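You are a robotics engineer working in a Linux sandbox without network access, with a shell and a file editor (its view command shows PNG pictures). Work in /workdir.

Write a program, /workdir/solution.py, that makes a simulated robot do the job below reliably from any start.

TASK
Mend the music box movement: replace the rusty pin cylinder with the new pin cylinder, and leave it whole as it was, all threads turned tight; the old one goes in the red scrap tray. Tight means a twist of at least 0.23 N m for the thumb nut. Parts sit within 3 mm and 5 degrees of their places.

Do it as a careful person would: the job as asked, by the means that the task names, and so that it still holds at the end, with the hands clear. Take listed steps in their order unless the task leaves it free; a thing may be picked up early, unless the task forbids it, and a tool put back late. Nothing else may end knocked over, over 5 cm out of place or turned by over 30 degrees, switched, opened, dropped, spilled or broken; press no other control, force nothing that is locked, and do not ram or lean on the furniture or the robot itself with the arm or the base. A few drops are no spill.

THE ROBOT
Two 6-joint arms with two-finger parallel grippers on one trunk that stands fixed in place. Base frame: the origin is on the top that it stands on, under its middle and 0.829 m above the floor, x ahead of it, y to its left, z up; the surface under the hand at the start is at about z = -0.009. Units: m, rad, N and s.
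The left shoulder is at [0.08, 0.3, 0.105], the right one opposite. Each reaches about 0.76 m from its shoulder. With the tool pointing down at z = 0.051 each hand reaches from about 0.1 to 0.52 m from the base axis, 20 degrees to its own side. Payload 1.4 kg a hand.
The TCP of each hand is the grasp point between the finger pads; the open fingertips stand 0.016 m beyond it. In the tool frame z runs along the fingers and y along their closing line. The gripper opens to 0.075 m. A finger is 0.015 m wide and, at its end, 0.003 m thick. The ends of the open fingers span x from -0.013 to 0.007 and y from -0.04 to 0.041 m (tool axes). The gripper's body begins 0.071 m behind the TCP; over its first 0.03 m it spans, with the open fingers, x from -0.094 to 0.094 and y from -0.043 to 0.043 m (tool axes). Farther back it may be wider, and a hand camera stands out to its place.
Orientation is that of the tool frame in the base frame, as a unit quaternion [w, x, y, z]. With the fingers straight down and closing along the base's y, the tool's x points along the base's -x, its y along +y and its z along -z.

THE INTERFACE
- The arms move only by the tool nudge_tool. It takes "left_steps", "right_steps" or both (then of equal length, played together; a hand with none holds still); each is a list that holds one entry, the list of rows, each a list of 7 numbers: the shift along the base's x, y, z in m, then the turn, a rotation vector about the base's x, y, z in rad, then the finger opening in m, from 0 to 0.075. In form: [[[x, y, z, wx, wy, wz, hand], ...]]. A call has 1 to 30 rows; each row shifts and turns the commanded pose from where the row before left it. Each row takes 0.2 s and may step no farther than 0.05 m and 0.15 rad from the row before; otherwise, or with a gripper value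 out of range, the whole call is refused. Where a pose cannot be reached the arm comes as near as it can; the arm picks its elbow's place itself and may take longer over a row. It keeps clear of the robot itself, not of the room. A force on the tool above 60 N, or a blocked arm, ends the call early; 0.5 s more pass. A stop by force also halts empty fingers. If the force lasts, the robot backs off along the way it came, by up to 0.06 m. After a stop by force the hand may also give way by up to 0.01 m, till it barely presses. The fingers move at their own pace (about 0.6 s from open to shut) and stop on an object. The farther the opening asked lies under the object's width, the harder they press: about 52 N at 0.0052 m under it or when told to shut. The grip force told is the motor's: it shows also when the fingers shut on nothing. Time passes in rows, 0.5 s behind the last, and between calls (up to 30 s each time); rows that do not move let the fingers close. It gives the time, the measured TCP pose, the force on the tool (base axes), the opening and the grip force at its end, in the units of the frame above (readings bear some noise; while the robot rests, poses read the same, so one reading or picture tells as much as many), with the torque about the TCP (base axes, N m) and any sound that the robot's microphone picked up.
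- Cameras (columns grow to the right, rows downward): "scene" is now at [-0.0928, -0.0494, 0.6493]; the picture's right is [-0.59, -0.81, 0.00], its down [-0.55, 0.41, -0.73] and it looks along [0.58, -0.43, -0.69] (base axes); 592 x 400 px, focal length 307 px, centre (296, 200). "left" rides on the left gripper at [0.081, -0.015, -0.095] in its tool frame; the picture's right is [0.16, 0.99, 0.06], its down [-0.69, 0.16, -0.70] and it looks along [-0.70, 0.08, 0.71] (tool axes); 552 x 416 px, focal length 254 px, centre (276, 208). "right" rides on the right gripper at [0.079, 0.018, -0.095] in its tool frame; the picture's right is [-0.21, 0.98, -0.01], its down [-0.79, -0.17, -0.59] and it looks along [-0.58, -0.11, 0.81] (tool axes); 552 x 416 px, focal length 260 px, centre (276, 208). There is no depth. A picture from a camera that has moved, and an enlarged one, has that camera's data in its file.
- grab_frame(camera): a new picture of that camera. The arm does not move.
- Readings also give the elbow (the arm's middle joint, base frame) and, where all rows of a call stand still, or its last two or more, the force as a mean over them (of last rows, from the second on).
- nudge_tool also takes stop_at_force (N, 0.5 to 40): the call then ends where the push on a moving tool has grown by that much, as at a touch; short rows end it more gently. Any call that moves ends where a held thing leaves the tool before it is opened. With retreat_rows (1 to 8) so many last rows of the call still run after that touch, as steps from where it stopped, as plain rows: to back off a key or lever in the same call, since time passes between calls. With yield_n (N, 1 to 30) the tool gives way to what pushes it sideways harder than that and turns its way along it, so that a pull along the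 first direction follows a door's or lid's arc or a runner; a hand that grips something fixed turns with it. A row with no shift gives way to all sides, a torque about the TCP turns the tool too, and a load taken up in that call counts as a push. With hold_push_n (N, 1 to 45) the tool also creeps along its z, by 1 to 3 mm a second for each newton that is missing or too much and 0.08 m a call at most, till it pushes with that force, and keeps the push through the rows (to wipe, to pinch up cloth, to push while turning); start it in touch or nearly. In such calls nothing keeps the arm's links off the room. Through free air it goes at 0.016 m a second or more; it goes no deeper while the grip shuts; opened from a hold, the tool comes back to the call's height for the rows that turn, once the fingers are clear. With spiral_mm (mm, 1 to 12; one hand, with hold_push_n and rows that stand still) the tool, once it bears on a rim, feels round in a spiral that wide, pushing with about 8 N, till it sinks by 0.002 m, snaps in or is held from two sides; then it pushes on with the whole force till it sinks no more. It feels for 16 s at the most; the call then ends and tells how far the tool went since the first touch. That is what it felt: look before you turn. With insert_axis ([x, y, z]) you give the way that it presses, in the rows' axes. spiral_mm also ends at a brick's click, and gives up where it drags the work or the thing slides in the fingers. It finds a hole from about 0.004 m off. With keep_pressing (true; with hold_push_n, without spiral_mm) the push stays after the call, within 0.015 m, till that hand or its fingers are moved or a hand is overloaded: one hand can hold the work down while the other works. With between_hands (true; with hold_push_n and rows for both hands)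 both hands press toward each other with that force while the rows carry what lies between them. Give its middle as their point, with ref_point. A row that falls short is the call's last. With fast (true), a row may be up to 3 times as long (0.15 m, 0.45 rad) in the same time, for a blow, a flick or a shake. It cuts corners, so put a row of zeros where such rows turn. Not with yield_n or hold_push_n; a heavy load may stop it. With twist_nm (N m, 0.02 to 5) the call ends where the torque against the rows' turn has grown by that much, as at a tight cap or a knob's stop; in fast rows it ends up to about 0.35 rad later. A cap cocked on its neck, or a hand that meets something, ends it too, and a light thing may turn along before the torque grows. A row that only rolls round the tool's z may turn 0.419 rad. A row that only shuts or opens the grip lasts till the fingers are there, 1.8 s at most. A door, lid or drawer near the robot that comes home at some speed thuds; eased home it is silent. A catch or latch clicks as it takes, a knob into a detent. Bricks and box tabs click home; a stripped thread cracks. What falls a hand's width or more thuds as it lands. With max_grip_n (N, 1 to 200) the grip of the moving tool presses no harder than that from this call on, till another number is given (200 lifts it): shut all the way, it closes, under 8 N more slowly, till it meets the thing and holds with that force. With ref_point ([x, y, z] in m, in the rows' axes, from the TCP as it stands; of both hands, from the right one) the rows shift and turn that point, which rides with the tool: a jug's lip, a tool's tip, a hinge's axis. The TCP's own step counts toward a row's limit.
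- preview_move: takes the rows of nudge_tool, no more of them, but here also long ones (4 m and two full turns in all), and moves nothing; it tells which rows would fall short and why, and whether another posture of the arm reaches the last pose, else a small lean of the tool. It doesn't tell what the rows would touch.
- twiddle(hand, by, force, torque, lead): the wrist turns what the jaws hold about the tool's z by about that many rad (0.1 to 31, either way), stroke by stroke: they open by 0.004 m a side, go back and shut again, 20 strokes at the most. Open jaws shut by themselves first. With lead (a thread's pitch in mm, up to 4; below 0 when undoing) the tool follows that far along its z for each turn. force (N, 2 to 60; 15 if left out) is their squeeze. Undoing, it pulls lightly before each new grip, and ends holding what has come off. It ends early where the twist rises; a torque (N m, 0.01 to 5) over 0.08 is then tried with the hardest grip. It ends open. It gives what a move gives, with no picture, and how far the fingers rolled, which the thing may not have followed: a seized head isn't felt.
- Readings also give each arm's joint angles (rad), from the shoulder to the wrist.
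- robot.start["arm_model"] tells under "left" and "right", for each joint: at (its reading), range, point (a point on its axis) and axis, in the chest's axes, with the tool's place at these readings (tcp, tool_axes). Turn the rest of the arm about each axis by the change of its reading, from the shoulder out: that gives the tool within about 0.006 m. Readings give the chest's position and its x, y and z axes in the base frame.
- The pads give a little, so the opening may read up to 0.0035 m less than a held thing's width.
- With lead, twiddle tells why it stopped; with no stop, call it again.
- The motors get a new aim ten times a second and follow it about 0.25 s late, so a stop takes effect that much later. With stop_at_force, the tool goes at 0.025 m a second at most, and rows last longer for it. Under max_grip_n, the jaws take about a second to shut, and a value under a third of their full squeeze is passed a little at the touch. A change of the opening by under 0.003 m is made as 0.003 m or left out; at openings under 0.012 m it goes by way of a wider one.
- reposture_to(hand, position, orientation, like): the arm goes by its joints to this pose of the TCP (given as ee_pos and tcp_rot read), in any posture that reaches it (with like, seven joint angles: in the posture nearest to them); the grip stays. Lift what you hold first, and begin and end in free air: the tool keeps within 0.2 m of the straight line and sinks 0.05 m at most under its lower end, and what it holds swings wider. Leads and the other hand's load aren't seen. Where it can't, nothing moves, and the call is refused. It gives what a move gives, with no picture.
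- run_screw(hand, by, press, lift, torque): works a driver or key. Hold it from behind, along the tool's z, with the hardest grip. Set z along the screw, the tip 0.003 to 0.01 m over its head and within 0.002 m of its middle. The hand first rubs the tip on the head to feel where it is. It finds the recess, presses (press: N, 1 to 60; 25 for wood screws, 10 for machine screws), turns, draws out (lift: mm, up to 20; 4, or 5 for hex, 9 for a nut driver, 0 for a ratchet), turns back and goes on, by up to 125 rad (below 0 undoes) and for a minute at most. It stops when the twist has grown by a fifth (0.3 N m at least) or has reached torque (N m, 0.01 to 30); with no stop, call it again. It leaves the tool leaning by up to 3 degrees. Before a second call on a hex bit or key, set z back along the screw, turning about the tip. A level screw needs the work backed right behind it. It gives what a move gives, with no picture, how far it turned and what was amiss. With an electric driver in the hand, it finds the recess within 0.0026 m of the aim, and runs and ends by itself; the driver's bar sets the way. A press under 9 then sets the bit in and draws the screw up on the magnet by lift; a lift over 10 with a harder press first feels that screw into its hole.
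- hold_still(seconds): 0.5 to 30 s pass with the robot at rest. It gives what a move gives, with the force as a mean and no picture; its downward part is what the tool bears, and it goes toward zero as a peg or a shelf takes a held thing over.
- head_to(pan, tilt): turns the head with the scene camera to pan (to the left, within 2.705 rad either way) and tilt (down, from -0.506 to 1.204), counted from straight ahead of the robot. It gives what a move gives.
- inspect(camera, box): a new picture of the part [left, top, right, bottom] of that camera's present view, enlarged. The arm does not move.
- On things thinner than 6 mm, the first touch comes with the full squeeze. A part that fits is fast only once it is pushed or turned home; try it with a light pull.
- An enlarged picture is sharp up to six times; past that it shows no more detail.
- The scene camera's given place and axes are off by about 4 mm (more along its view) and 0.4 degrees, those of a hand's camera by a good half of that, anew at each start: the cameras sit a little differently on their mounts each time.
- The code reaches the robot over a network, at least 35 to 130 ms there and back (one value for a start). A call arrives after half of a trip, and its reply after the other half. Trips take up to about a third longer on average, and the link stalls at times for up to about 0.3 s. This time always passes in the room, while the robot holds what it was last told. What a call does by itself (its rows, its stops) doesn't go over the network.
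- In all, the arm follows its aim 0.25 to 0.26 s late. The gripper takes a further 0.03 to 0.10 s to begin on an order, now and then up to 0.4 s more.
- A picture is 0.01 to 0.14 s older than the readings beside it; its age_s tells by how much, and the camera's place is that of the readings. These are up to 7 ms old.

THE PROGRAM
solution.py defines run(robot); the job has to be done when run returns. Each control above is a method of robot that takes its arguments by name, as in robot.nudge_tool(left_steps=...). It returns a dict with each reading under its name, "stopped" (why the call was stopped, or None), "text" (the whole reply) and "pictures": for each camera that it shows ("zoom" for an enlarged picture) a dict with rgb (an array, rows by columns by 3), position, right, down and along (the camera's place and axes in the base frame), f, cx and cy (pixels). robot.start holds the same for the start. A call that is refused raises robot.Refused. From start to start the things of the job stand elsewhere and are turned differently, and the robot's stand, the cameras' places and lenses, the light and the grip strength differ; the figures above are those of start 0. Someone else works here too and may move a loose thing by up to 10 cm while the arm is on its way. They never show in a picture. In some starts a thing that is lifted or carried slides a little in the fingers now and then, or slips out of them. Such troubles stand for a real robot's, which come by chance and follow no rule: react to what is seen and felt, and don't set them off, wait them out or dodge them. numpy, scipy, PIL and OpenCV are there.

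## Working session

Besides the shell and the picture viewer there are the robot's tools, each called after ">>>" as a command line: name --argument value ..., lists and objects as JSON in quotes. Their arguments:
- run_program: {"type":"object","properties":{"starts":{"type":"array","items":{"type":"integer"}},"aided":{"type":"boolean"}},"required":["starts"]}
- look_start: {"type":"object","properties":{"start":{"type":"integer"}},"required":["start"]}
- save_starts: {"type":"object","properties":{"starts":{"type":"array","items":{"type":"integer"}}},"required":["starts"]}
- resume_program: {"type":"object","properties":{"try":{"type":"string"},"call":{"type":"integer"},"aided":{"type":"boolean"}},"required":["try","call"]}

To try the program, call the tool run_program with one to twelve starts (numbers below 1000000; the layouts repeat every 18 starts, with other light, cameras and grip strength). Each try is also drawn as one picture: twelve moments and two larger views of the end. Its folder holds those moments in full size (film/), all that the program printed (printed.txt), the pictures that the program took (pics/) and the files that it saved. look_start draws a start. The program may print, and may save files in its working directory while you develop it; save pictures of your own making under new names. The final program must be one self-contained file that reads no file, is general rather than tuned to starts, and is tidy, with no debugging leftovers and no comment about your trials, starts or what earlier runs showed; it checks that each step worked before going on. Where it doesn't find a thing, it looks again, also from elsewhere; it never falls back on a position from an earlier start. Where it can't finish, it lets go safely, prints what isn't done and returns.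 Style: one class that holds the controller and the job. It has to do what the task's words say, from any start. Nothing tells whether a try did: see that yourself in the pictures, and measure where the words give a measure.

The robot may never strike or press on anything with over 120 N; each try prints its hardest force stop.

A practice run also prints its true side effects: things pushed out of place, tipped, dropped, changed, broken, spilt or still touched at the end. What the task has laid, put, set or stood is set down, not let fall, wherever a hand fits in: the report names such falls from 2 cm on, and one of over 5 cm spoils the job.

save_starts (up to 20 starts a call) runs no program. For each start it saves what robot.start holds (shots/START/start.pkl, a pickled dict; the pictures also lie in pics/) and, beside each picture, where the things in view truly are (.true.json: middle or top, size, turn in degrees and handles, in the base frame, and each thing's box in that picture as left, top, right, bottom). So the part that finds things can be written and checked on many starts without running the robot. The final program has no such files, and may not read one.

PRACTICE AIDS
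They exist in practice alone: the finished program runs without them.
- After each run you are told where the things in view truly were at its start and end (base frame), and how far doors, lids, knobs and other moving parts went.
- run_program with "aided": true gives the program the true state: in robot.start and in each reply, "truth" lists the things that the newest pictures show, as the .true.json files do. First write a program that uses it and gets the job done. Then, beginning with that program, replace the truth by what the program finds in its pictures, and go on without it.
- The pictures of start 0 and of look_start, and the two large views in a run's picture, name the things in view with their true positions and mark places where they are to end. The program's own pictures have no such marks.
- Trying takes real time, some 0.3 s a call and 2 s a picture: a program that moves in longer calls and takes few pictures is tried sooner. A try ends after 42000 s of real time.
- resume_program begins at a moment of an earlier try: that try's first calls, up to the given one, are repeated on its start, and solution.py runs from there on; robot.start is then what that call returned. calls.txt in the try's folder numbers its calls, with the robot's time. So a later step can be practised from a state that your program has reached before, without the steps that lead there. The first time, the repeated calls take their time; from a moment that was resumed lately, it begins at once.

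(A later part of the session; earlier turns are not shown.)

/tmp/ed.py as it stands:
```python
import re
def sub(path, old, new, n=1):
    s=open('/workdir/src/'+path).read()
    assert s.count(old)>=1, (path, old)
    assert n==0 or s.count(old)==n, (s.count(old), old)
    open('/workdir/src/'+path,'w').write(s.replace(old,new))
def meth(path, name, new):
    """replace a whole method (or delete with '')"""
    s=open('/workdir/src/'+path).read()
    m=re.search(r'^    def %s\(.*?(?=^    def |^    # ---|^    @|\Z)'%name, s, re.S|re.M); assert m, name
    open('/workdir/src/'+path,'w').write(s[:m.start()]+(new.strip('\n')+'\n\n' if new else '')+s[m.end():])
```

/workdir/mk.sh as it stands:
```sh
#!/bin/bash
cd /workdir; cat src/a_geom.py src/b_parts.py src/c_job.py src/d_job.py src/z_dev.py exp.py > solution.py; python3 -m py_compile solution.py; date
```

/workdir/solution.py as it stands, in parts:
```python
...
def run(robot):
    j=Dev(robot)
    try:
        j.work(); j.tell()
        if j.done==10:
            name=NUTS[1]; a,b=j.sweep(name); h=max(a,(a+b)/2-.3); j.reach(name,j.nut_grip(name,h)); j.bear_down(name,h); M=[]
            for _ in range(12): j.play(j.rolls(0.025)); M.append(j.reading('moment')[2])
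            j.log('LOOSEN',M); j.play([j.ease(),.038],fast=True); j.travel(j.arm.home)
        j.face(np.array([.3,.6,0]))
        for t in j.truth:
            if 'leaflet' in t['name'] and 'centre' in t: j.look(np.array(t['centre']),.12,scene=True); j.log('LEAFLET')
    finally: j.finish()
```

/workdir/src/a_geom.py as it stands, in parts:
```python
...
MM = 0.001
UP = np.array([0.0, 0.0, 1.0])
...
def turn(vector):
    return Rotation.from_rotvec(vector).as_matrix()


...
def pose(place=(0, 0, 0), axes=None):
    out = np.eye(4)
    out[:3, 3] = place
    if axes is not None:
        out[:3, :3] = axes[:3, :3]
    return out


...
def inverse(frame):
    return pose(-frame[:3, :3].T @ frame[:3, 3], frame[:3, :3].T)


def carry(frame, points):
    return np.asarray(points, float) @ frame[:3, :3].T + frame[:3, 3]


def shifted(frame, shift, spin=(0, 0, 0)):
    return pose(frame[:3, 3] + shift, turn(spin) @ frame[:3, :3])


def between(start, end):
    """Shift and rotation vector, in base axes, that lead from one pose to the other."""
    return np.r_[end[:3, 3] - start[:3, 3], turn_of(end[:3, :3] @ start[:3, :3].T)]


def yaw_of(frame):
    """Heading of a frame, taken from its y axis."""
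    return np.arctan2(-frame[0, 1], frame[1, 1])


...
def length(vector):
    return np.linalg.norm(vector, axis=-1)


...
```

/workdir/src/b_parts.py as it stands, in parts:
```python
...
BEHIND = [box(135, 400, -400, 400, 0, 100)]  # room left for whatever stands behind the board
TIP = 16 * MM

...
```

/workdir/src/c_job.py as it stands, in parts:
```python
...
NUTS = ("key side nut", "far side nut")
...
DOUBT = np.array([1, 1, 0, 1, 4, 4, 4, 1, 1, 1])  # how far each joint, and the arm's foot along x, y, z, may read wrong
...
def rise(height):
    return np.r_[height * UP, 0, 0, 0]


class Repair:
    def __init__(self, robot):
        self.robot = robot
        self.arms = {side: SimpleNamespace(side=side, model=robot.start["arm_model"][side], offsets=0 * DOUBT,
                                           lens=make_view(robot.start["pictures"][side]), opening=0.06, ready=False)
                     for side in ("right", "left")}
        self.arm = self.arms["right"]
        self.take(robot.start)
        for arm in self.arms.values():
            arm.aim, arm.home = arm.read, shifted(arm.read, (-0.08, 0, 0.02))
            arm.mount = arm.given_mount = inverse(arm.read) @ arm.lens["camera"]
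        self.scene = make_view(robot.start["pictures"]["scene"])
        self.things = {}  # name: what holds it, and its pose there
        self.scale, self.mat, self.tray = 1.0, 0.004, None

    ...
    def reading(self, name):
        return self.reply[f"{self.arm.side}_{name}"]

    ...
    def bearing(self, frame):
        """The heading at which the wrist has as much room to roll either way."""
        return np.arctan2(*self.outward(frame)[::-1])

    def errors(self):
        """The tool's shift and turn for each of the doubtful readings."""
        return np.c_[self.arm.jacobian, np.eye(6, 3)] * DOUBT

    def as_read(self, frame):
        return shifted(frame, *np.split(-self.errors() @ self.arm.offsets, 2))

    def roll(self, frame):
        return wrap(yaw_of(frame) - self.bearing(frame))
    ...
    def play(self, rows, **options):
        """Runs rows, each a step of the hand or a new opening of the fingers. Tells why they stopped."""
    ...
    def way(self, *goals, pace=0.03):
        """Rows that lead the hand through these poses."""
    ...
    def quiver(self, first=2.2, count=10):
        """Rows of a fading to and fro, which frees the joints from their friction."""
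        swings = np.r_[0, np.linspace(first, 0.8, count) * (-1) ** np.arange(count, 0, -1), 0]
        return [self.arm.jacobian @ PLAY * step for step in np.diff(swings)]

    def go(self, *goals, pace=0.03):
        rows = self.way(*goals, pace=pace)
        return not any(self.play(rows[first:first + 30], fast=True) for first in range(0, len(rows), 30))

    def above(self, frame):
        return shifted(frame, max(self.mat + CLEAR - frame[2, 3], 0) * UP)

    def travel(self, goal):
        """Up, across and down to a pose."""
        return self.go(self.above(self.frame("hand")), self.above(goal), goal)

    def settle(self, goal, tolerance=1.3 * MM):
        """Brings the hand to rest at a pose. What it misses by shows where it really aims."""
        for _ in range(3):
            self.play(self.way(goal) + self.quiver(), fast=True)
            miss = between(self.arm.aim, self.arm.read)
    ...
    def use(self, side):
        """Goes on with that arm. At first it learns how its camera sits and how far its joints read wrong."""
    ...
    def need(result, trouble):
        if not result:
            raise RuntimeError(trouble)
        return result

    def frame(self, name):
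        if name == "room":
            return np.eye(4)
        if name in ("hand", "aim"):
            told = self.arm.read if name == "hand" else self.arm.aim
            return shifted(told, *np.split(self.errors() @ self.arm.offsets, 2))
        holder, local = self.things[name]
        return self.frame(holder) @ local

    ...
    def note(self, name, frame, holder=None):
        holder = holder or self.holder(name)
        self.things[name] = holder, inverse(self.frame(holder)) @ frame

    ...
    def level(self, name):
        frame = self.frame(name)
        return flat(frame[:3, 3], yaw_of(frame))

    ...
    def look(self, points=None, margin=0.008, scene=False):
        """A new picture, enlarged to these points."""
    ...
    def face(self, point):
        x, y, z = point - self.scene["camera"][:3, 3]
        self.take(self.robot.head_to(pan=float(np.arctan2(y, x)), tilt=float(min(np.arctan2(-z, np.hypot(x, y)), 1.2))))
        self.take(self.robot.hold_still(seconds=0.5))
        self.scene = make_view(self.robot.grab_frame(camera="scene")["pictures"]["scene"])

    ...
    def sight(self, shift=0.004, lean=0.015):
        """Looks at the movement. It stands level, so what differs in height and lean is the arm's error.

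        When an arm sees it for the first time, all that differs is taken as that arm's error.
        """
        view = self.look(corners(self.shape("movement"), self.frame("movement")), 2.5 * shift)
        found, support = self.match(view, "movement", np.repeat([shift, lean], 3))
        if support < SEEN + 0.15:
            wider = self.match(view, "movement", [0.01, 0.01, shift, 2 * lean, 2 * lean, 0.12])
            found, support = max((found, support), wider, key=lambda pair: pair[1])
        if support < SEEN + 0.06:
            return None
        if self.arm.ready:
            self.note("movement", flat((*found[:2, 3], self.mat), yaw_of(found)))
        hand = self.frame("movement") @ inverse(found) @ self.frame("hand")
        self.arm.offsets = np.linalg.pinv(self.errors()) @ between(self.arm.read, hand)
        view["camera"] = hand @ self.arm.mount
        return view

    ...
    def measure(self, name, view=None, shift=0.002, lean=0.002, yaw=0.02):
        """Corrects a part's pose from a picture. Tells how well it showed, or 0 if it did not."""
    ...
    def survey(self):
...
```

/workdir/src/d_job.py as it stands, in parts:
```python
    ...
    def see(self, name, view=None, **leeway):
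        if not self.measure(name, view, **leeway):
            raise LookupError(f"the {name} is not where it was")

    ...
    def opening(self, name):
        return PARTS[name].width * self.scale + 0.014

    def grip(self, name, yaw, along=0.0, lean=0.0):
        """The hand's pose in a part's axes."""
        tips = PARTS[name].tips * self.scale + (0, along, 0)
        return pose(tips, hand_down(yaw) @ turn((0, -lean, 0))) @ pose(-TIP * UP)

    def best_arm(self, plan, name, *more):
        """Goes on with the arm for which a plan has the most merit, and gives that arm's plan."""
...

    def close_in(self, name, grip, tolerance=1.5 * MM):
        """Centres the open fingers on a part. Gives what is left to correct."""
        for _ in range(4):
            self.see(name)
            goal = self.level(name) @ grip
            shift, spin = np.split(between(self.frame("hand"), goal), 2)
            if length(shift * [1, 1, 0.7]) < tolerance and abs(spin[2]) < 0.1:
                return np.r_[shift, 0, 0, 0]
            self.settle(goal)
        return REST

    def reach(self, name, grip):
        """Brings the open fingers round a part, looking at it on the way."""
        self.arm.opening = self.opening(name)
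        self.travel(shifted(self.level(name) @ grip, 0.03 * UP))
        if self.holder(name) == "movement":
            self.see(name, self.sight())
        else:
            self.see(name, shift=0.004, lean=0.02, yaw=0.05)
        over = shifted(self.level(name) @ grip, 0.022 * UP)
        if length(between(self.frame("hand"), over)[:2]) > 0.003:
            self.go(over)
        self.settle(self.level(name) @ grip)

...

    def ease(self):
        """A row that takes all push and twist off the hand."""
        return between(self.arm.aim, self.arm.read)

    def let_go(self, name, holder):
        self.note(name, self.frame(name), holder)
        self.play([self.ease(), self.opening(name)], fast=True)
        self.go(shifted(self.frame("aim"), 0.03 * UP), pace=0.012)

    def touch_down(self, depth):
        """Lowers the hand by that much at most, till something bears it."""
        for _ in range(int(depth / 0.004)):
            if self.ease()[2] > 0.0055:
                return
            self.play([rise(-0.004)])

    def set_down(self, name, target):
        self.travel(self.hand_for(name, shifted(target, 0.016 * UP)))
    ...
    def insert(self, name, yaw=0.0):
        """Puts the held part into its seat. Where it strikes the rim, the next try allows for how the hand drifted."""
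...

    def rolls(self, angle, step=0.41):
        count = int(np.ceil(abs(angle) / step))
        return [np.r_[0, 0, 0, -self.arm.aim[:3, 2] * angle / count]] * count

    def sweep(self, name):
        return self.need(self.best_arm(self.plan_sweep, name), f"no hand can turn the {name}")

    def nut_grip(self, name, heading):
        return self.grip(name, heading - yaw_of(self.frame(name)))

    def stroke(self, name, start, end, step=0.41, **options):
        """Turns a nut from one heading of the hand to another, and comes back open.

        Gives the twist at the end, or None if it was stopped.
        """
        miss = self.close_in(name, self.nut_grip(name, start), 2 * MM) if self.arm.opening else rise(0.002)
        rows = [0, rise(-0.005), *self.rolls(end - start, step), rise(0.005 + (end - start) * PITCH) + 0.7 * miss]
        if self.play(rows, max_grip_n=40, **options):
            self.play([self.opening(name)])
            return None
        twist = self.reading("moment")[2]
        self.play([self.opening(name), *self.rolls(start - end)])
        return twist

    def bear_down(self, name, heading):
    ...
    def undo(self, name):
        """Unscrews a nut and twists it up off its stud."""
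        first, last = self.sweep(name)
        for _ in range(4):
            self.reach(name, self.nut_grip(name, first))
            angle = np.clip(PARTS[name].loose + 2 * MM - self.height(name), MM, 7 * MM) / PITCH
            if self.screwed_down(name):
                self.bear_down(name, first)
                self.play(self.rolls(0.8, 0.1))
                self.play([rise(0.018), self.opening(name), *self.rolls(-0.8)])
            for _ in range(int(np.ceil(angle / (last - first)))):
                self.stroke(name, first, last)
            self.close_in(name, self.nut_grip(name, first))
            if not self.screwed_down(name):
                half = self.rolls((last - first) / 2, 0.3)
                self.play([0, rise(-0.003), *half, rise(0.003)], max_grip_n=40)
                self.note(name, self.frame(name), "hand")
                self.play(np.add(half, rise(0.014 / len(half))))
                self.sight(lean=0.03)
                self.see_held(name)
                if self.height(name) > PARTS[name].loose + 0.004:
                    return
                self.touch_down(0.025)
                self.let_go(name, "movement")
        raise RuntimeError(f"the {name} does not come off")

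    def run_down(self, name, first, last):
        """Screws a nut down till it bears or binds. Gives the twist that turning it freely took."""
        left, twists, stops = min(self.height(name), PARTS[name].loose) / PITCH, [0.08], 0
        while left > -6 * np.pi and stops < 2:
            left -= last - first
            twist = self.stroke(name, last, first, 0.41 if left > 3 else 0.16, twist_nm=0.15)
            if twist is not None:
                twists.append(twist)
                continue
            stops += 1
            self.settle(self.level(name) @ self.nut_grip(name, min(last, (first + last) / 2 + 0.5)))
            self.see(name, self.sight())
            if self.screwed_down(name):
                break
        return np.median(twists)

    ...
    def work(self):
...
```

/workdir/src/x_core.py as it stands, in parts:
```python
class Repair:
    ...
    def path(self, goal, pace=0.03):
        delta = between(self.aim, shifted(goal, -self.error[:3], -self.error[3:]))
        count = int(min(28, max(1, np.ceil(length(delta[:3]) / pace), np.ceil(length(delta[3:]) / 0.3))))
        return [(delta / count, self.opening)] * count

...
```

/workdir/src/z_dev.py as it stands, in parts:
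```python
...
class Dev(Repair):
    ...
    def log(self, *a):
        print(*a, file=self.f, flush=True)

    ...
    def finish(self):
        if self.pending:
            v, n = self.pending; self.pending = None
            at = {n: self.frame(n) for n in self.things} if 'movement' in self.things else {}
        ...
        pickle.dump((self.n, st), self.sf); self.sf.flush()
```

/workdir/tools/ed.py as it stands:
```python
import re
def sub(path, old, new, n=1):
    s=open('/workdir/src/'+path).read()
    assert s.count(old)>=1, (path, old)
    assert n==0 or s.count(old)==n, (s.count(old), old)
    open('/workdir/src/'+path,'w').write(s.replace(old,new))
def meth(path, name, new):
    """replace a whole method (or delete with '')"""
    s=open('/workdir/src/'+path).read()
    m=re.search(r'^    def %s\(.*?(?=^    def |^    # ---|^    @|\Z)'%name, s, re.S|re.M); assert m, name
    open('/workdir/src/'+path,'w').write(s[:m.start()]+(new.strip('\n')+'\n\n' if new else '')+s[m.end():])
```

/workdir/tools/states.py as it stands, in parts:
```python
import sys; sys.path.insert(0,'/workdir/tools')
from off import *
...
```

```bash
cd /workdir && python3 - <<'E'
import sys; sys.path.insert(0,'/workdir/tools')
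from ed import *
sub('d_job.py','rise(0.014 / len(half))))','rise(0.014 / len(half))), fast=True)')
E
cp exp.py exp_full.py; cat > exp.py <<'E'
def run(robot):
    j=Dev(robot)
    try:
        j.survey(); j.use('right')
        for name in NUTS:
            a,b=j.sweep(name); j.reach(name,j.nut_grip(name,a)); j.close_in(name,j.nut_grip(name,a)); j.play([.05]); m0=j.frame('movement'); r0=j.arm.read
            for step in (0,1,1,1,1,-1,-1,-1,-1):
                if step: j.play(j.rolls(step*(b-a)/4))
                j.measure(name,shift=.003)
                tips=carry(j.frame('hand'),(0,0,.012))
                j.log('WOB',round(np.degrees(yaw_of(j.frame('hand')))),'tips-nut',(tips-j.frame(name)[:3,3])*1000,'read',between(r0,j.arm.read)[:3]*1000,'axis',np.degrees(j.arm.read[:2,2]-r0[:2,2]))
        j.face(np.array([.3,.6,0]))
        for t in j.truth:
            if 'leaflet' in t['name']: j.look(np.array(t.get('centre') or t.get('top')),.12,scene=True); j.log('LEAFLET')
    finally: j.finish()
E
./mk.sh
```

```text
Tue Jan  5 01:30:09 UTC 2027
```

>>> run_program --starts '[26,27]' --aided true

```text
start 26: the program ran to its end; ended at 57 s after 63 calls; force stops 0; side effects: the hand isn't clear of music keeper; picture: runs/026_start26/film.png
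truly, at the start (base frame, m): new pin cylinder middle [0.423, -0.278, 0.027], turned -76.0 degrees; bearing keeper middle [0.387, -0.098, 0.061], turned -77.0 degrees; thumb nut middle [0.364, -0.039, 0.064], turned 22.0 degrees; thumb nut middle [0.392, -0.162, 0.064], turned -101.0 degrees; rusty pin cylinder middle [0.378, -0.1, 0.047], turned -77.0 degrees; red scrap tray top [0.33, -0.299, 0.008], turned -76.0 degrees; roller heater lid middle [0.437, 0.328, 0.098], turned to -0.0 degrees (shut 0.0, open 95.0); roller heater switch middle [0.388, 0.238, 0.025], turned to -0.0 degrees (shut 0.0, open 50.0); roller heater middle [0.438, 0.328, 0.032], turned -76.0 degrees; red scrap tray middle [0.33, -0.299, 0.012], turned -76.0 degrees; hair dryer switch middle [0.259, 0.333, 0.044], turned to -0.0 degrees (shut 0.0, open 50.0); repair board middle [0.348, -0.174, 0.014], turned -76.0 degrees; curling wand switch middle [0.377, -0.455, 0.041], turned to -0.0 degrees (shut 0.0, open 50.0); hot roller middle [0.252, 0.39, 0.027], turned 104.0 degrees; hair dryer middle [0.25, 0.296, 0.032], turned -76.0 degrees; hair dryer cord middle [0.448, 0.481, 0.052]
truly, at the end (base frame, m): new pin cylinder middle [0.423, -0.278, 0.027], turned -76.0 degrees; bearing keeper middle [0.387, -0.098, 0.061], turned -76.0 degrees; thumb nut middle [0.364, -0.039, 0.064], turned 22.0 degrees; thumb nut middle [0.392, -0.162, 0.064], turned -101.0 degrees; rusty pin cylinder middle [0.378, -0.1, 0.047], turned -77.0 degrees; roller heater lid middle [0.437, 0.328, 0.098], turned to -0.0 degrees (shut 0.0, open 95.0); music box movement middle [0.373, -0.101, 0.036], turned -77.0 degrees; roller heater switch middle [0.388, 0.238, 0.025], turned to -0.0 degrees (shut 0.0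, open 50.0); roller heater middle [0.438, 0.328, 0.032], turned -76.0 degrees; wax heat dial middle [0.398, 0.086, 0.037], turned to 0.0 degrees (shut 0.0, open 140.0); repair board middle [0.348, -0.174, 0.014], turned -76.0 degrees; wax warmer middle [0.483, 0.107, 0.034], turned -76.0 degrees; hair dryer middle [0.25, 0.296, 0.032], turned -76.0 degrees; hair dryer cord middle [0.448, 0.481, 0.052]; nail lamp middle [0.544, -0.094, 0.049], turned -76.0 degrees; wax warmer cord middle [0.59, 0.208, 0.08]
truly, parts that move: roller heater lid turns from 0 (shut) to 95 (open) degrees: -0 at the start, -0 to -0 on the way, -0 at the end; roller heater switch turns from 0 (shut) to 50 (open) degrees: -0 at the start, -0 to -0 on the way, -0 at the end; hair dryer switch turns from 0 (shut) to 50 (open) degrees: -0 at the start, -0 to -0 on the way, -0 at the end; curling wand switch turns from 0 (shut) to 50 (open) degrees: -0 at the start, -0 to -0 on the way, -0 at the end; nail lamp button slides from 0 (shut) to 3 (open) mm: -0 at the start, -0 to -0 on the way, -0 at the end; wax heat dial turns from 0 (shut) to 140 (open) degrees: 0 at the start, 0 to 0 on the way, 0 at the end

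start 27: the program ran to its end; ended at 53 s after 63 calls; force stops 0; side effects: none; picture: runs/026_start27/film.png
truly, at the start (base frame, m): new pin cylinder middle [0.381, -0.374, 0.026], turned -86.0 degrees; bearing keeper middle [0.369, -0.173, 0.06], turned -86.0 degrees; thumb nut middle [0.356, -0.111, 0.063], turned -55.0 degrees; thumb nut middle [0.364, -0.237, 0.062], turned 139.0 degrees; rusty pin cylinder middle [0.36, -0.174, 0.046], turned -86.0 degrees; red scrap tray top [0.285, -0.378, 0.007], turned -86.0 degrees; hair dryer switch middle [0.326, 0.256, 0.043], turned to -0.0 degrees (shut 0.0, open 50.0); hot roller middle [0.33, 0.314, 0.025], turned 94.0 degrees; roller heater lid middle [0.501, 0.22, 0.097], turned to -0.0 degrees (shut 0.0, open 95.0); repair board middle [0.324, -0.258, 0.013], turned -86.0 degrees; cleaner start button middle [0.397, 0.409, 0.02], slid to -0.0 (shut 0.0, open 0.003); hair dryer middle [0.312, 0.222, 0.031], turned -86.0 degrees; nail lamp button middle [0.556, -0.267, 0.104], slid to -0.0 (shut 0.0, open 0.003); roller heater middle [0.502, 0.22, 0.03], turned -86.0 degrees; music box movement middle [0.355, -0.174, 0.034], turned -86.0 degrees; hair dryer cord middle [0.539, 0.369, 0.051]
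truly, at the end (base frame, m): new pin cylinder middle [0.381, -0.374, 0.026], turned -86.0 degrees; bearing keeper middle [0.369, -0.173, 0.06], turned -86.0 degrees; thumb nut middle [0.356, -0.111, 0.063], turned -55.0 degrees; thumb nut middle [0.364, -0.237, 0.062], turned 139.0 degrees; rusty pin cylinder middle [0.36, -0.174, 0.046], turned -86.0 degrees; music box movement middle [0.355, -0.174, 0.034], turned -86.0 degrees; hair dryer switch middle [0.326, 0.256, 0.043], turned to -0.0 degrees (shut 0.0, open 50.0); hot roller middle [0.33, 0.314, 0.025], turned 94.0 degrees; wax heat dial middle [0.42, -0.011, 0.035], turned to 0.0 degrees (shut 0.0, open 140.0); roller heater lid middle [0.501, 0.22, 0.097], turned to -0.0 degrees (shut 0.0, open 95.0); cleaner start button middle [0.397, 0.409, 0.02], slid to -0.0 (shut 0.0, open 0.003); hair dryer middle [0.312, 0.222, 0.031], turned -86.0 degrees; roller heater middle [0.502, 0.22, 0.03], turned -86.0 degrees; repair board middle [0.324, -0.258, 0.013], turned -86.0 degrees; hair dryer cord middle [0.539, 0.369, 0.051]; ultrasonic cleaner lid middle [0.466, 0.463, 0.095], turned to -0.0 degrees (shut 0.0, open 100.0)
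truly, parts that move: hair dryer switch turns from 0 (shut) to 50 (open) degrees: -0 at the start, -0 to -0 on the way, -0 at the end; roller heater lid turns from 0 (shut) to 95 (open) degrees: -0 at the start, -0 to -0 on the way, -0 at the end; cleaner start button slides from 0 (shut) to 3 (open) mm: -0 at the start, -0 to -0 on the way, -0 at the end; nail lamp button slides from 0 (shut) to 3 (open) mm: -0 at the start, -0 to -0 on the way, -0 at the end; ultrasonic cleaner lid turns from 0 (shut) to 100 (open) degrees: -0 at the start, -0 to -0 on the way, -0 at the end; wax heat dial turns from 0 (shut) to 140 (open) degrees: 0 at the start, 0 to 0 on the way, 0 at the end
```

```bash
cd /workdir && for r in 26 27; do ./lg 026_start$r | grep -E "WOB|LEAF"; done; ls runs/026_start26/v* | tail -2
```

```text
WOB -91 tips-nut [0.6 -0.3 -4.7] read [0.1 0.1 -0.1] axis [0.1 0]
WOB -35 tips-nut [-1.3 -2.7 -0.6] read [-0.2 -2.8 1.9] axis [0.5 0.2]
WOB 23 tips-nut [-4.5 -5.4 -2.8] read [-0.5 -2.4 0.8] axis [0.2 0.3]
WOB 80 tips-nut [-4 -9.4 -8.7] read [1.3 -1.8 -2] axis [-0.9 -0.3]
WOB 137 tips-nut [-2 -9.9 -10.9] read [1.5 -0.5 -1.4] axis [-0.4 -0.9]
WOB 81 tips-nut [-6.9 -6 -5.2] read [-1.5 -0.3 1.1] axis [0.3 -0.1]
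WOB 24 tips-nut [-5.4 -1.3 -1.7] read [-0.7 -0.1 1.8] axis [0.4 0.1]
WOB -33 tips-nut [-1.9 1.7 -6] read [0.3 0.7 -2.5] axis [-0.5 -0.4]
WOB -91 tips-nut [0.5 0.7 -6.5] read [0.5 0.9 -1.8] axis [-0.4 -0.4]
WOB -74 tips-nut [-0.2 0.4 -5.7] read [0 -0.4 -0.2] axis [0.1 -0.1]
WOB -17 tips-nut [-2.2 -1.5 -0.8] read [0 -2.3 2.5] axis [0.1 0.1]
WOB 40 tips-nut [-3.2 -5 -2] read [0.7 -2.6 2.2] axis [-0.1 0.3]
WOB 97 tips-nut [-1.9 -12.7 -9.2] read [1.7 -5 -1.6] axis [-0.6 -1.3]
WOB 154 tips-nut [1.7 -12.5 -13.6] read [2.6 -2.9 -3.3] axis [-0.2 -1.3]
WOB 99 tips-nut [-6.5 -5 -5.3] read [-2.2 0.2 2] axis [0.2 0.2]
WOB 41 tips-nut [-6.5 -1.2 -1.6] read [-1.3 0 2.6] axis [0.2 0.1]
WOB -16 tips-nut [-4.6 2.2 -6.7] read [-0.7 0.3 -2.8] axis [-0.5 -0.3]
WOB -73 tips-nut [-1.2 1.9 -9.3] read [0.1 0.5 -3.7] axis [-0.5 -0.5]
WOB -102 tips-nut [-1 -0.5 -4.5] read [0.1 -0.6 0.1] axis [0.1 -0.1]
WOB -45 tips-nut [0.4 -4.7 -3.4] read [0.3 -2.4 0.6] axis [0.4 0]
WOB 12 tips-nut [3 -4.3 -3] read [0.5 -1.4 -0.1] axis [0.7 0.2]
WOB 69 tips-nut [5.8 -2.3 -3.3] read [2.1 -0.3 -1.6] axis [-0.2 0]
WOB 126 tips-nut [4.9 -0.1 -2.1] read [1.5 0 -0.8] axis [-0.5 -0.2]
WOB 70 tips-nut [4.1 0.1 -0.6] read [-0.2 0.6 0.5] axis [0.3 0.1]
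WOB 13 tips-nut [2.1 -1.7 -1.8] read [0 -0.1 1] axis [0.4 0.1]
WOB -44 tips-nut [1.1 -0.2 -5.6] read [1.5 0.6 -1.1] axis [-0.4 -0.2]
WOB -102 tips-nut [0.2 -1.5 -5.2] read [1.4 -0.9 -0.6] axis [-0.4 -0.3]
WOB -81 tips-nut [0.4 0.3 -5.2] read [-0.1 -0.2 0] axis [0 -0.1]
WOB -25 tips-nut [1.7 -4.4 -2.7] read [-0.5 -2.7 2.5] axis [0.5 0.3]
WOB 33 tips-nut [5 -2.7 -1.5] read [0.6 -1.4 2.7] axis [0.3 0.4]
WOB 90 tips-nut [5.7 0.3 -5.1] read [0.3 -0.2 -2] axis [-1.1 -0.7]
WOB 148 tips-nut [4 2.4 -3.1] read [-0.3 0.6 -0.5] axis [-1 -0.7]
WOB 91 tips-nut [4 2.9 -0.4] read [-1.2 0.8 2.3] axis [0 0.3]
WOB 34 tips-nut [2.5 1 -1.7] read [-1.5 0.7 2.3] axis [0.2 0.4]
WOB -23 tips-nut [0.5 1.5 -5.9] read [-0.4 1.7 -0.3] axis [-0.4 0]
WOB -81 tips-nut [0.6 1.3 -5.5] read [0.7 0.6 0] axis [-0.4 0]
runs/026_start26/v060.pkl
runs/026_start26/v063.pkl
```

```bash
cd /workdir && cat > /tmp/e2.py <<'E'
import sys; sys.path.insert(0,'/workdir/tools')
from ed import *
c,d='c_job.py','d_job.py'
sub('b_parts.py','TIP = 16 * MM','TIPS = np.array([-1.5, 0, 16]) * MM  # the middle of the fingertips in the tool\'s axes')
sub(d,'@ pose(-TIP * UP)','@ pose(-TIPS)')
sub(c,'''offsets=0 * DOUBT,
                                           lens=''','''offsets=0 * DOUBT,
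                                           sway=np.zeros((3, 2)), lens=''')
meth(c,'errors','''
    def error_effects(self):
        """The tool's shift and turn for an error in each of the doubtful readings."""
        return np.c_[self.arm.jacobian, np.eye(6, 3)] * DOUBT

    def error(self, read):
        """The shift and turn from a pose as read to the true one. Part of it, the sway, changes as the wrist rolls."""
        roll = self.roll(read)
        sway = turn(self.bearing(read) * UP) @ self.arm.sway @ (np.cos(roll), np.sin(roll))
        return np.reshape(self.error_effects() @ self.arm.offsets + np.r_[sway, 0, 0, 0], (2, 3))

    def believe(self, hand):
        """Takes this as the hand's true pose."""
        self.arm.offsets = self.arm.offsets + np.linalg.pinv(self.error_effects()) @ between(self.frame("hand"), hand)
''')
meth(c,'as_read','''
    def as_read(self, frame):
        return shifted(frame, *-self.error(shifted(frame, *-self.error(frame))))
''')
sub(c,'shifted(told, *np.split(self.errors() @ self.arm.offsets, 2))','shifted(told, *self.error(told))')
sub(c,'''        hand = self.frame("movement") @ inverse(found) @ self.frame("hand")
        self.arm.offsets = np.linalg.pinv(self.errors()) @ between(self.arm.read, hand)
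        view["camera"] = hand @ self.arm.mount
''','''        self.believe(self.frame("movement") @ inverse(found) @ self.frame("hand"))
        view["camera"] = self.frame("hand") @ self.arm.mount
''')
meth(c,'travel','''
    def travel(self, goal):
        """Up, across and down to a pose in free air. What the hand misses by, beyond friction, is an error in its aim."""
        self.go(self.above(self.frame("hand")), self.above(goal), goal)
        miss = self.ease()[:3]
        if length(self.reading("ft_force")) < 10:
            self.arm.aim = shifted(self.arm.aim, miss - np.clip(miss, -0.007, 0.007))
''')
meth(c,'settle','''
    def ease(self):
        """A row that takes all push and twist off the hand."""
        return between(self.arm.aim, self.arm.read)

    def settle(self, goal, tolerance=1.3 * MM):
        """Brings the hand to rest at a pose. Unless something is in the way, the miss shows where it really aims."""
        for _ in range(3):
            self.play(self.way(goal) + self.quiver(), fast=True)
            miss = self.ease()
            self.log('settle', miss[:3] * 1000, np.degrees(miss[3:]), 'F%.1f' % length(self.reading("ft_force")))  # DEV
            if length(self.reading("ft_force")) > 4 and length(miss[:3]) > 0.003:
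                return
            self.arm.aim = shifted(self.arm.aim, np.clip(0.6 * miss[:3], -0.003, 0.003), 0.5 * miss[3:])
            if length(between(self.frame("hand"), goal)[:3] * [1, 1, 0.5]) < tolerance:
                return
''')
meth(d,'ease','')
meth(d,'close_in','''
    def close_in(self, name, grip, tolerance=1.5 * MM):
        """Centres the open fingers on a part, from above if they are far off. Gives what is left to correct."""
        for attempt in range(6):
            self.see(name)
            goal = self.level(name) @ grip
            shift, spin = np.split(between(self.frame("hand"), goal), 2)
            if length(shift * [1, 1, 0.7]) < tolerance + 0.4 * MM * attempt and abs(spin[2]) < 0.12:
                return np.r_[shift, 0, 0, 0]
            if length(shift) > 0.007:
                self.go(shifted(self.frame("hand"), 0.025 * UP))
                self.settle(shifted(goal, 0.022 * UP), 0.003)
            self.settle(goal)
        raise LookupError(f"the fingers do not get round the {name}")
''')
sub(d,'''            self.go(over)
''','''            self.settle(over, 0.003)
''')
meth(d,'rolls','''
    def rolls(self, angle, step=0.41):
        """Rows that turn the hand about the upright through its fingertips."""
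        aim = self.frame("aim") @ pose(TIPS)
        aims = [self.as_read(shifted(aim, 0, spin * UP) @ pose(-TIPS))
                for spin in np.linspace(0, angle, 1 + int(np.ceil(abs(angle) / step)))]
        return [between(a, b) for a, b in zip(aims, aims[1:])]

    def learn_sway(self, name, first, last):
        """Rolls the open hand round a nut on its stud. What the nut then seems to move by is the hand's sway."""
        self.reach(name, self.nut_grip(name, last))
        self.arm.opening, rolls, places = 0.05, [], []
        for heading in np.linspace(last, first, 6):
            self.go(shifted(self.level(name) @ self.nut_grip(name, heading), 0.004 * UP))
            self.see(name, shift=0.003)
            rolls.append(self.roll(self.arm.read))
            places.append(self.frame(name)[:3, 3])
        terms, hand = np.c_[np.cos(rolls), np.sin(rolls)], self.frame("hand")
        terms -= terms.mean(0)
        seeming = np.linalg.solve(terms.T @ terms + 0.02 * np.eye(2), terms.T @ places)
        self.arm.sway = -turn(-self.bearing(hand) * UP) @ seeming.T
        self.log('SWAY', self.arm.sway.T.ravel() * 1000, np.std(places - terms @ seeming, 0) * 1000)  # DEV
        self.believe(hand)
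''')
meth(d,'sweep','''
    def sweep(self, name):
        """Makes an arm ready to turn a nut on its stud, and gives the headings between which it does."""
        headings = self.need(self.best_arm(self.plan_sweep, name), f"no hand can turn the {name}")
        if not self.arm.sway.any():
            self.learn_sway(name, *headings)
        return headings
''')
sub(d,'if self.play(rows, max_grip_n=40, **options):','if self.play(rows, max_grip_n=40, fast=step > 0.15, **options):')
sub(d,'self.play([self.opening(name), *self.rolls(start - end)])','self.play([self.opening(name), *self.rolls(start - end)], fast=True)')
sub(d,'*self.rolls(-0.8)])','*self.rolls(-0.8)], fast=True)')
sub(d,'''                half = self.rolls((last - first) / 2, 0.3)
                self.play([0, rise(-0.003), *half, rise(0.003)], max_grip_n=40)
                self.note(name, self.frame(name), "hand")
                self.play(np.add(half, rise(0.014 / len(half))), fast=True)
''','''                self.play([0, rise(-0.003), *self.rolls((last - first) / 2), rise(0.003)], max_grip_n=40, fast=True)
                self.note(name, self.frame(name), "hand")
                rolls = self.rolls((last - first) / 2, 0.25)
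                self.play(np.add(rolls, rise(0.015 / len(rolls))), fast=True)
''')
sub(d,'0.41 if left > 3 else 0.16','0.41 if left > 3 else 0.149')
sub(c,'''        return not any(self.play(rows[first:first + 30], fast=True) for first in range(0, len(rows), 30))
''','''        while rows and not self.play(rows[:30], fast=True):
            del rows[:30]
''')
E
python3 /tmp/e2.py; grep -n "stroke\b.*def\|4.0 / 0.149" src/d_job.py; python3 -c "print(4/0.149)"; cp exp_full.py exp.py; sed -i "s/j.face(np.array(\[.3,.6,0\]))/j.face(np.array([.2,.6,0]))/" exp.py; ./mk.sh
for r in runs/024* runs/025*; do cat $r/log.txt; done | grep -B1 "^settle" | grep -oE "F \[[^]]*\]" | tr -d 'F[]' | awk '{m=int(sqrt($1*$1+$2*$2+$3*$3)); h[m]++} END{for(k=0;k<12;k++) printf "%d:%d ",k,h[k]}'; python3 tools/show.py 026_start26 1 1.5 63r
```

```text
26.845637583892618
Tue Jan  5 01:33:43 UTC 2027
0:38 1:205 2:118 3:54 4:21 5:19 6:12 7:3 8:1 9:1 10:1 11:0 
```

View /workdir/pics/a.png

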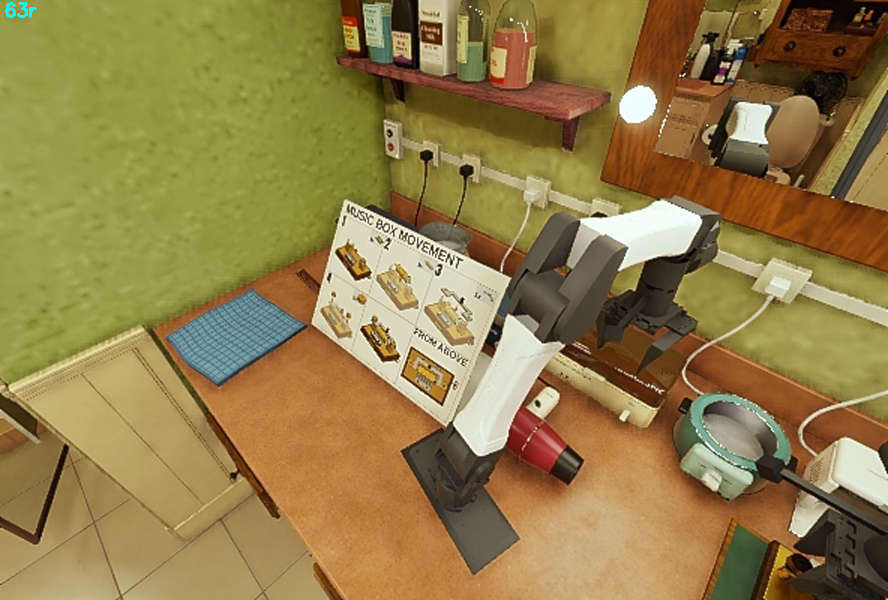

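```bash
cd /workdir && python3 - <<'E'
s=open('exp_full.py').read(); i=s.index("        j.face"); s=s[:i]+"    finally: j.finish()\n"; open('exp_full.py','w').write(s)
open('exp.py','w').write(s.replace("        j.work()","        j.face(np.array([.3,.6,0])); cv2.imwrite('leaf.png',np.asarray(j.robot.inspect(camera='scene',box=[165,130,380,285])['pictures']['zoom']['rgb'])[...,::-1])\n        j.work()"))
E
./mk.sh
```

```text
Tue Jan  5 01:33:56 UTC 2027
```

>>> run_program --starts '[26,27]' --aided true

```text
start 26: the program ran to its end; ended at 169 s after 109 calls; force stops 0; side effects: none; picture: runs/027_start26/film.png
truly, at the start (base frame, m): new pin cylinder middle [0.423, -0.278, 0.027], turned -76.0 degrees; bearing keeper middle [0.387, -0.098, 0.061], turned -77.0 degrees; thumb nut middle [0.364, -0.039, 0.064], turned 22.0 degrees; thumb nut middle [0.392, -0.162, 0.064], turned -101.0 degrees; rusty pin cylinder middle [0.378, -0.1, 0.047], turned -77.0 degrees; red scrap tray top [0.33, -0.299, 0.008], turned -76.0 degrees; roller heater lid middle [0.437, 0.328, 0.098], turned to -0.0 degrees (shut 0.0, open 95.0); roller heater switch middle [0.388, 0.238, 0.025], turned to -0.0 degrees (shut 0.0, open 50.0); roller heater middle [0.438, 0.328, 0.032], turned -76.0 degrees; red scrap tray middle [0.33, -0.299, 0.012], turned -76.0 degrees; hair dryer switch middle [0.259, 0.333, 0.044], turned to -0.0 degrees (shut 0.0, open 50.0); repair board middle [0.348, -0.174, 0.014], turned -76.0 degrees; curling wand switch middle [0.377, -0.455, 0.041], turned to -0.0 degrees (shut 0.0, open 50.0); hot roller middle [0.252, 0.39, 0.027], turned 104.0 degrees; hair dryer middle [0.25, 0.296, 0.032], turned -76.0 degrees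; hair dryer cord middle [0.448, 0.481, 0.052]
truly, at the end (base frame, m): new pin cylinder middle [0.423, -0.278, 0.027], turned -76.0 degrees; bearing keeper middle [0.387, -0.099, 0.061], turned -77.0 degrees; thumb nut middle [0.364, -0.039, 0.064], turned 22.0 degrees; thumb nut middle [0.371, -0.296, 0.016], turned -82.0 degrees; rusty pin cylinder middle [0.378, -0.101, 0.047], turned -77.0 degrees; red scrap tray top [0.329, -0.299, 0.008], turned -76.0 degrees; roller heater lid middle [0.437, 0.328, 0.098], turned to -0.0 degrees (shut 0.0, open 95.0); roller heater switch middle [0.388, 0.238, 0.025], turned to -0.0 degrees (shut 0.0, open 50.0); roller heater middle [0.438, 0.328, 0.032], turned -76.0 degrees; red scrap tray middle [0.329, -0.299, 0.012], turned -76.0 degrees; hair dryer switch middle [0.259, 0.333, 0.044], turned to -0.0 degrees (shut 0.0, open 50.0); repair board middle [0.348, -0.174, 0.014], turned -76.0 degrees; roller heater cord middle [0.533, 0.429, 0.078]; curling wand switch middle [0.377, -0.455, 0.041], turned to -0.0 degrees (shut 0.0, open 50.0); hot roller middle [0.252, 0.39, 0.027], turned 104.0 degrees; hair dryer middle [0.25, 0.296, 0.032], turned -76.0 degrees
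truly, parts that move: roller heater lid turns from 0 (shut) to 95 (open) degrees: -0 at the start, -0 to -0 on the way, -0 at the end; roller heater switch turns from 0 (shut) to 50 (open) degrees: -0 at the start, -0 to -0 on the way, -0 at the end; hair dryer switch turns from 0 (shut) to 50 (open) degrees: -0 at the start, -0 to -0 on the way, -0 at the end; curling wand switch turns from 0 (shut) to 50 (open) degrees: -0 at the start, -0 to -0 on the way, -0 at the end; nail lamp button slides from 0 (shut) to 3 (open) mm: -0 at the start, -0 to -0 on the way, -0 at the end; wax heat dial turns from 0 (shut) to 140 (open) degrees: 0 at the start, 0 to 0 on the way, 0 at the end
Looking again: the key side nut is not where it was.
Stopped because the key side nut is not in sight. Not done: take off the key side nut, take off the far side nut, take off the keeper, scrap the rusty cylinder, put in the new cylinder, put in the keeper, screw on the far side nut, screw on the key side nut, scrap the rusty cylinder, inspect work the movement.

start 27: the program ran to its end; ended at 303 s after 199 calls; force stops 0; side effects: music bed was pushed out of place; picture: runs/027_start27/film.png
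truly, at the start (base frame, m): new pin cylinder middle [0.381, -0.374, 0.026], turned -86.0 degrees; bearing keeper middle [0.369, -0.173, 0.06], turned -86.0 degrees; thumb nut middle [0.356, -0.111, 0.063], turned -55.0 degrees; thumb nut middle [0.364, -0.237, 0.062], turned 139.0 degrees; rusty pin cylinder middle [0.36, -0.174, 0.046], turned -86.0 degrees; red scrap tray top [0.285, -0.378, 0.007], turned -86.0 degrees; hair dryer switch middle [0.326, 0.256, 0.043], turned to -0.0 degrees (shut 0.0, open 50.0); hot roller middle [0.33, 0.314, 0.025], turned 94.0 degrees; roller heater lid middle [0.501, 0.22, 0.097], turned to -0.0 degrees (shut 0.0, open 95.0); repair board middle [0.324, -0.258, 0.013], turned -86.0 degrees; cleaner start button middle [0.397, 0.409, 0.02], slid to -0.0 (shut 0.0, open 0.003); hair dryer middle [0.312, 0.222, 0.031], turned -86.0 degrees; nail lamp button middle [0.556, -0.267, 0.104], slid to -0.0 (shut 0.0, open 0.003); roller heater middle [0.502, 0.22, 0.03], turned -86.0 degrees; music box movement middle [0.355, -0.174, 0.034], turned -86.0 degrees; hair dryer cord middle [0.539, 0.369, 0.051]
truly, at the end (base frame, m): new pin cylinder middle [0.417, -0.382, 0.026], turned -84.0 degrees; bearing keeper middle [0.339, -0.307, 0.06], turned 89.0 degrees; thumb nut middle [0.346, -0.369, 0.063], turned 120.0 degrees; thumb nut middle [0.265, -0.284, 0.009], turned 113.0 degrees; rusty pin cylinder middle [0.347, -0.306, 0.046], turned 89.0 degrees; red scrap tray top [0.349, -0.464, 0.011], turned -111.0 degrees; hair dryer switch middle [0.326, 0.256, 0.043], turned to -0.0 degrees (shut 0.0, open 50.0); hot roller middle [0.33, 0.314, 0.025], turned 94.0 degrees; roller heater lid middle [0.501, 0.22, 0.097],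 turned to -0.0 degrees (shut 0.0, open 95.0); music box movement middle [0.353, -0.306, 0.034], turned 89.0 degrees; repair board middle [0.357, -0.267, 0.013], turned -84.0 degrees; cleaner start button middle [0.397, 0.409, 0.02], slid to -0.0 (shut 0.0, open 0.003); hair dryer middle [0.312, 0.222, 0.031], turned -86.0 degrees; roller heater middle [0.502, 0.22, 0.03], turned -86.0 degrees; hair dryer cord middle [0.539, 0.369, 0.051]; ultrasonic cleaner lid middle [0.466, 0.463, 0.095], turned to -0.0 degrees (shut 0.0, open 100.0)
truly, parts that move: hair dryer switch turns from 0 (shut) to 50 (open) degrees: -0 at the start, -0 to -0 on the way, -0 at the end; roller heater lid turns from 0 (shut) to 95 (open) degrees: -0 at the start, -0 to -0 on the way, -0 at the end; cleaner start button slides from 0 (shut) to 3 (open) mm: -0 at the start, -0 to -0 on the way, -0 at the end; nail lamp button slides from 0 (shut) to 3 (open) mm: -0 at the start, -0 to -0 on the way, -0 at the end; ultrasonic cleaner lid turns from 0 (shut) to 100 (open) degrees: -0 at the start, -0 to -0 on the way, -0 at the end; curling wand switch turns from 0 (shut) to 50 (open) degrees: -0 at the start, -0 to -0 on the way, -0 at the end
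Looking again: the key side nut is not where it was.
Looking again: the fingers do not get round the key side nut.
Looking again: the fingers do not get round the key side nut.
Stopped because the key side nut is not in sight. Not done: take off the key side nut, take off the far side nut, take off the keeper, scrap the rusty cylinder, put in the new cylinder, put in the keeper, screw on the far side nut, screw on the key side nut, scrap the rusty cylinder, inspect work the movement.
```

```bash
cd /workdir && ./lg 027_start26 | grep SWAY;  ./lg 027_start27 | grep SWAY; ./lg 027_start26 | grep -B22 -m1 "^TROUB" | cut -c1-150| sed 's/max_g=/g/'; echo;  ./lg 027_start27 | grep -B22 -m1 "^TROUB" | cut -c1-150 | sed 's/max_g=/g/'
```

```text
SWAY [-0.8 0.3 0.4 -0.2 -1.2 -0.1] [0.1 0.2 0.3]
SWAY [0.5 0.3 0.3 0.1 0 -0.1] [0.2 0.2 0.2]
#70 key side [0 0.3 0.5] [0 0 0] S0.79 hand [-1.2 -0.5 8.4]
 #71 g40 r=[0.6 3.5 0.4] [-16.7 7.6 228.4] n13 op0 -> t112 [393 -148.3 88.6] [-6.1 -7.2 140.8] F [0 0 1] Mz -0.07 op 23.0 35 
 #72 r=[-0.8 -3.4 -0.1] [15.2 -2.5 -228.7] n11 op38 -> t115 [388.5 -156.6 84.5] [6.3 -6.3 -85.5] F [5 1 1] Mz -0.02 op 38.1 0 
#73 key side [0.3 -0.6 0.5] [0 0 0] S0.82 hand [-1.8 -0.6 8.4]
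 #74 g40 r=[0.2 4.7 0.3] [-17.3 7.9 228.4] n13 op0 -> t119 [393.2 -147.3 89.8] [-8.2 -9.2 140.6] F [3 3 4] Mz -0.03 op 22.4 33 
 #75 r=[-0.3 -4.8 -0.1] [14.6 -2.7 -228.7] n11 op38 -> t122 [388.9 -156.6 84.2] [9.2 -6.5 -85.4] F [5 0 1] Mz 0.04 op 38.4 0 
#76 key side [-0.4 -0.6 -0.1] [0 0 0] S0.81 hand [-3.3 -0.5 8.2]
 #77 g40 r=[-0.4 5.2 0.2] [-18 8.3 228.3] n13 op0 -> t126 [393.8 -147.7 90.1] [-10.5 -11.9 140.1] F [3 4 4] Mz -0.08 op 22.7 34 
 #78 r=[0.4 -6.1 -0.1] [14 -3 -228.7] n11 op38 -> t129 [389.2 -157 84.3] [11.9 -5.6 -85.8] F [7 1 0] Mz 0.09 op 37.8 0 
#79 key side [0.3 -0.2 0.3] [0 0 0] S0.79 hand [-3.6 0.2 8.3]
 #80 g40 r=[4 3.9 -0.5] [-9.3 4.2 114.1] n8 op0 -> t132 [397.4 -152 82.5] [-4.4 6.2 26.4] F [-4 -2 0] Mz -0.02 op 22.4 34 ['right hand out of rea
 #81 r=[-3.9 1.8 15.7] [-7.5 0.8 114.3] n8 op0 -> t134 [385.5 -149 92.8] [-9 -12.7 140.3] F [2 5 0] Mz -0.06 op 22.4 34 
#82 movement [0.6 -0.4 0.8] [0.9 0.1 -0.3] S0.74 hand [-62.7 -43.4 68]
#83 key side [-6.9 0.4 1.6] [1.6 1.1 0] S0.76 hand [-2.8 -0.1 7.8]
 #84 r=[0 0 -4] [0 0 0] n1 op0 -> t136 [385.4 -149.2 92.3] [-8.9 -12.8 140.6] F [2 4 5] Mz -0.02 op 22.4 34 
 #85 r=[0 0 -4] [0 0 0] n1 op0 -> t136 [385.2 -149.3 92.4] [-8.5 -13.4 140.6] F [1 4 4] Mz 0.0 op 22.4 34 
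 #86 r=[0 0 -4] [0 0 0] n1 op0 -> t137 [385.2 -149.2 92.1] [-8.5 -13.4 140.6] F [0 4 7] Mz 0.02 op 22.4 34 
 #87 r=[-8.3 1 5.9] [-0.7 -1.8 0.9] n2 op38 -> t138 [379.1 -154.1 85] [-10.1 -14.3 140.9] F [3 2 0] Mz 0.02 op 38.4 0 
 #88 r=[0 0 30] [0.1 0 -1.2] n3 op38 -> t140 [377.9 -154.4 112.1] [-10.3 -14.2 140.3] F [-1 -3 -3] Mz 0.04 op 38.4 0 
 #89 r=[-0.3 0 -0.6] [15.3 -19.5 -225.4] n17 op38 -> t144 [380.1 -152.8 117.8] [2.8 -2 -85.9] F [3 0 2] Mz 0.04 op 38.4 0 
#90 movement [-2.7 1.4 -2.8] [-0.8 0.4 0.3] S0.69 hand [49 -1.9 117]
key side [-0.6 -3.6 1.7] [0 0 0] S0.06 hand [-9.6 0.7 38.5]
TROUBLE Traceback (most recent call last):

#83 key side [-0.3 0.1 0.5] [0 0 0] S0.76 hand [-0.3 -0.1 8.7]
 #84 g40 r=[-2.4 -2.4 -0.2] [1.3 -4.4 114.5] n8 op0 -> t137 [352.9 -239.3 84.5] [2.2 4.4 8.6] F [-10 -2 1] Mz -0.09 op 22.7 34 
 #85 r=[3.1 -0.2 15.5] [1.9 -4 114.5] n8 op0 -> t139 [372.6 -238.2 97.8] [2 2.2 124.5] F [3 2 0] Mz -0.05 op 22.7 34 
#86 movement [-10.9 -7.6 0.5] [-0.2 -0.4 0.5] S0.13 hand [-56.2 -17.2 93.7]
movement [-22.8 -9 -4.2] [0.9 0 -5.3] S0.17 hand [-62.1 -6.9 98.5]
#87 key side [2 -1.7 -1.2] [-0.2 -0.1 0] S0.11 hand [-12.6 0.5 9.6]
#88 key side [9.5 -8.1 -2.8] [-7.3 -6.8 0] S0.28 hand [-2.9 -1.7 11.1]
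parking keeper [-64 80] gap 14.9 0
parking key side nut [8 -40] gap 16.7 0
 #89 r=[-52.4 -59.9 16.2] [-7.4 8.7 -123] n10 op0 -> t144 [324.3 -297.5 115.3] [2.7 4.8 2.4] F [4 1 2] Mz 0.05 op 22.7 34 
#90 key side [2.9 -0.4 4.2] [0.1 -2.3 0] S0.15 hand [-17.7 0.5 4]
#91 key side [8 1.5 3.9] [-1 -4.3 0] S0.26 hand [-23 1.9 4]
#92 board [2.9 -12.2 -2.8] [0 0 1] S0.23 hand [-14.7 30.5 111.7]
parking keeper [-64 80] gap 14.8 487
parking key side nut [-44 -20] gap 13.4 487
 #93 r=[-50.2 19.7 -72.1] [0.2 -0.6 -0.1] n6 op0 -> t148 [271.5 -281 48.1] [2.5 3.7 1.8] F [2 0 2] Mz 0.02 op 22.7 34 
#94 key side [-2.7 -3.5 -0.6] [-1.3 -0.7 0] S0.17 hand [-12.2 -2.3 9.1]
#95 key side [-10.9 -3.7 -4.6] [-4.5 20 0] S0.35 hand [-4.3 -1.9 13.6]
 #96 r=[-0.4 0.1 -21.8] [0 0.1 0] n6 op0 -> t150 [268.8 -280.5 42.4] [2 3.9 1.4] F [0 0 17] Mz 0.03 op 22.7 34 
 #97 r=[0.5 -2.2 20.5] [-0.4 -0.2 -0.2] n2 op38 -> t151 [267.7 -280.7 43.6] [2 4.2 1.3] F [-1 0 0] Mz -0.02 op 37.6 0 
 #98 r=[0 0 30] [0 0 0] n3 op38 -> t152 [267.9 -281 68.6] [1.9 4.7 1.2] F [-2 1 -2] Mz -0.05 op 37.6 0 
#99 key side [3 4.4 3.2] [-0.6 -0.8 0] S0.14 hand [-20.8 6.1 31.1]
TROUBLE Traceback (most recent call last):
```

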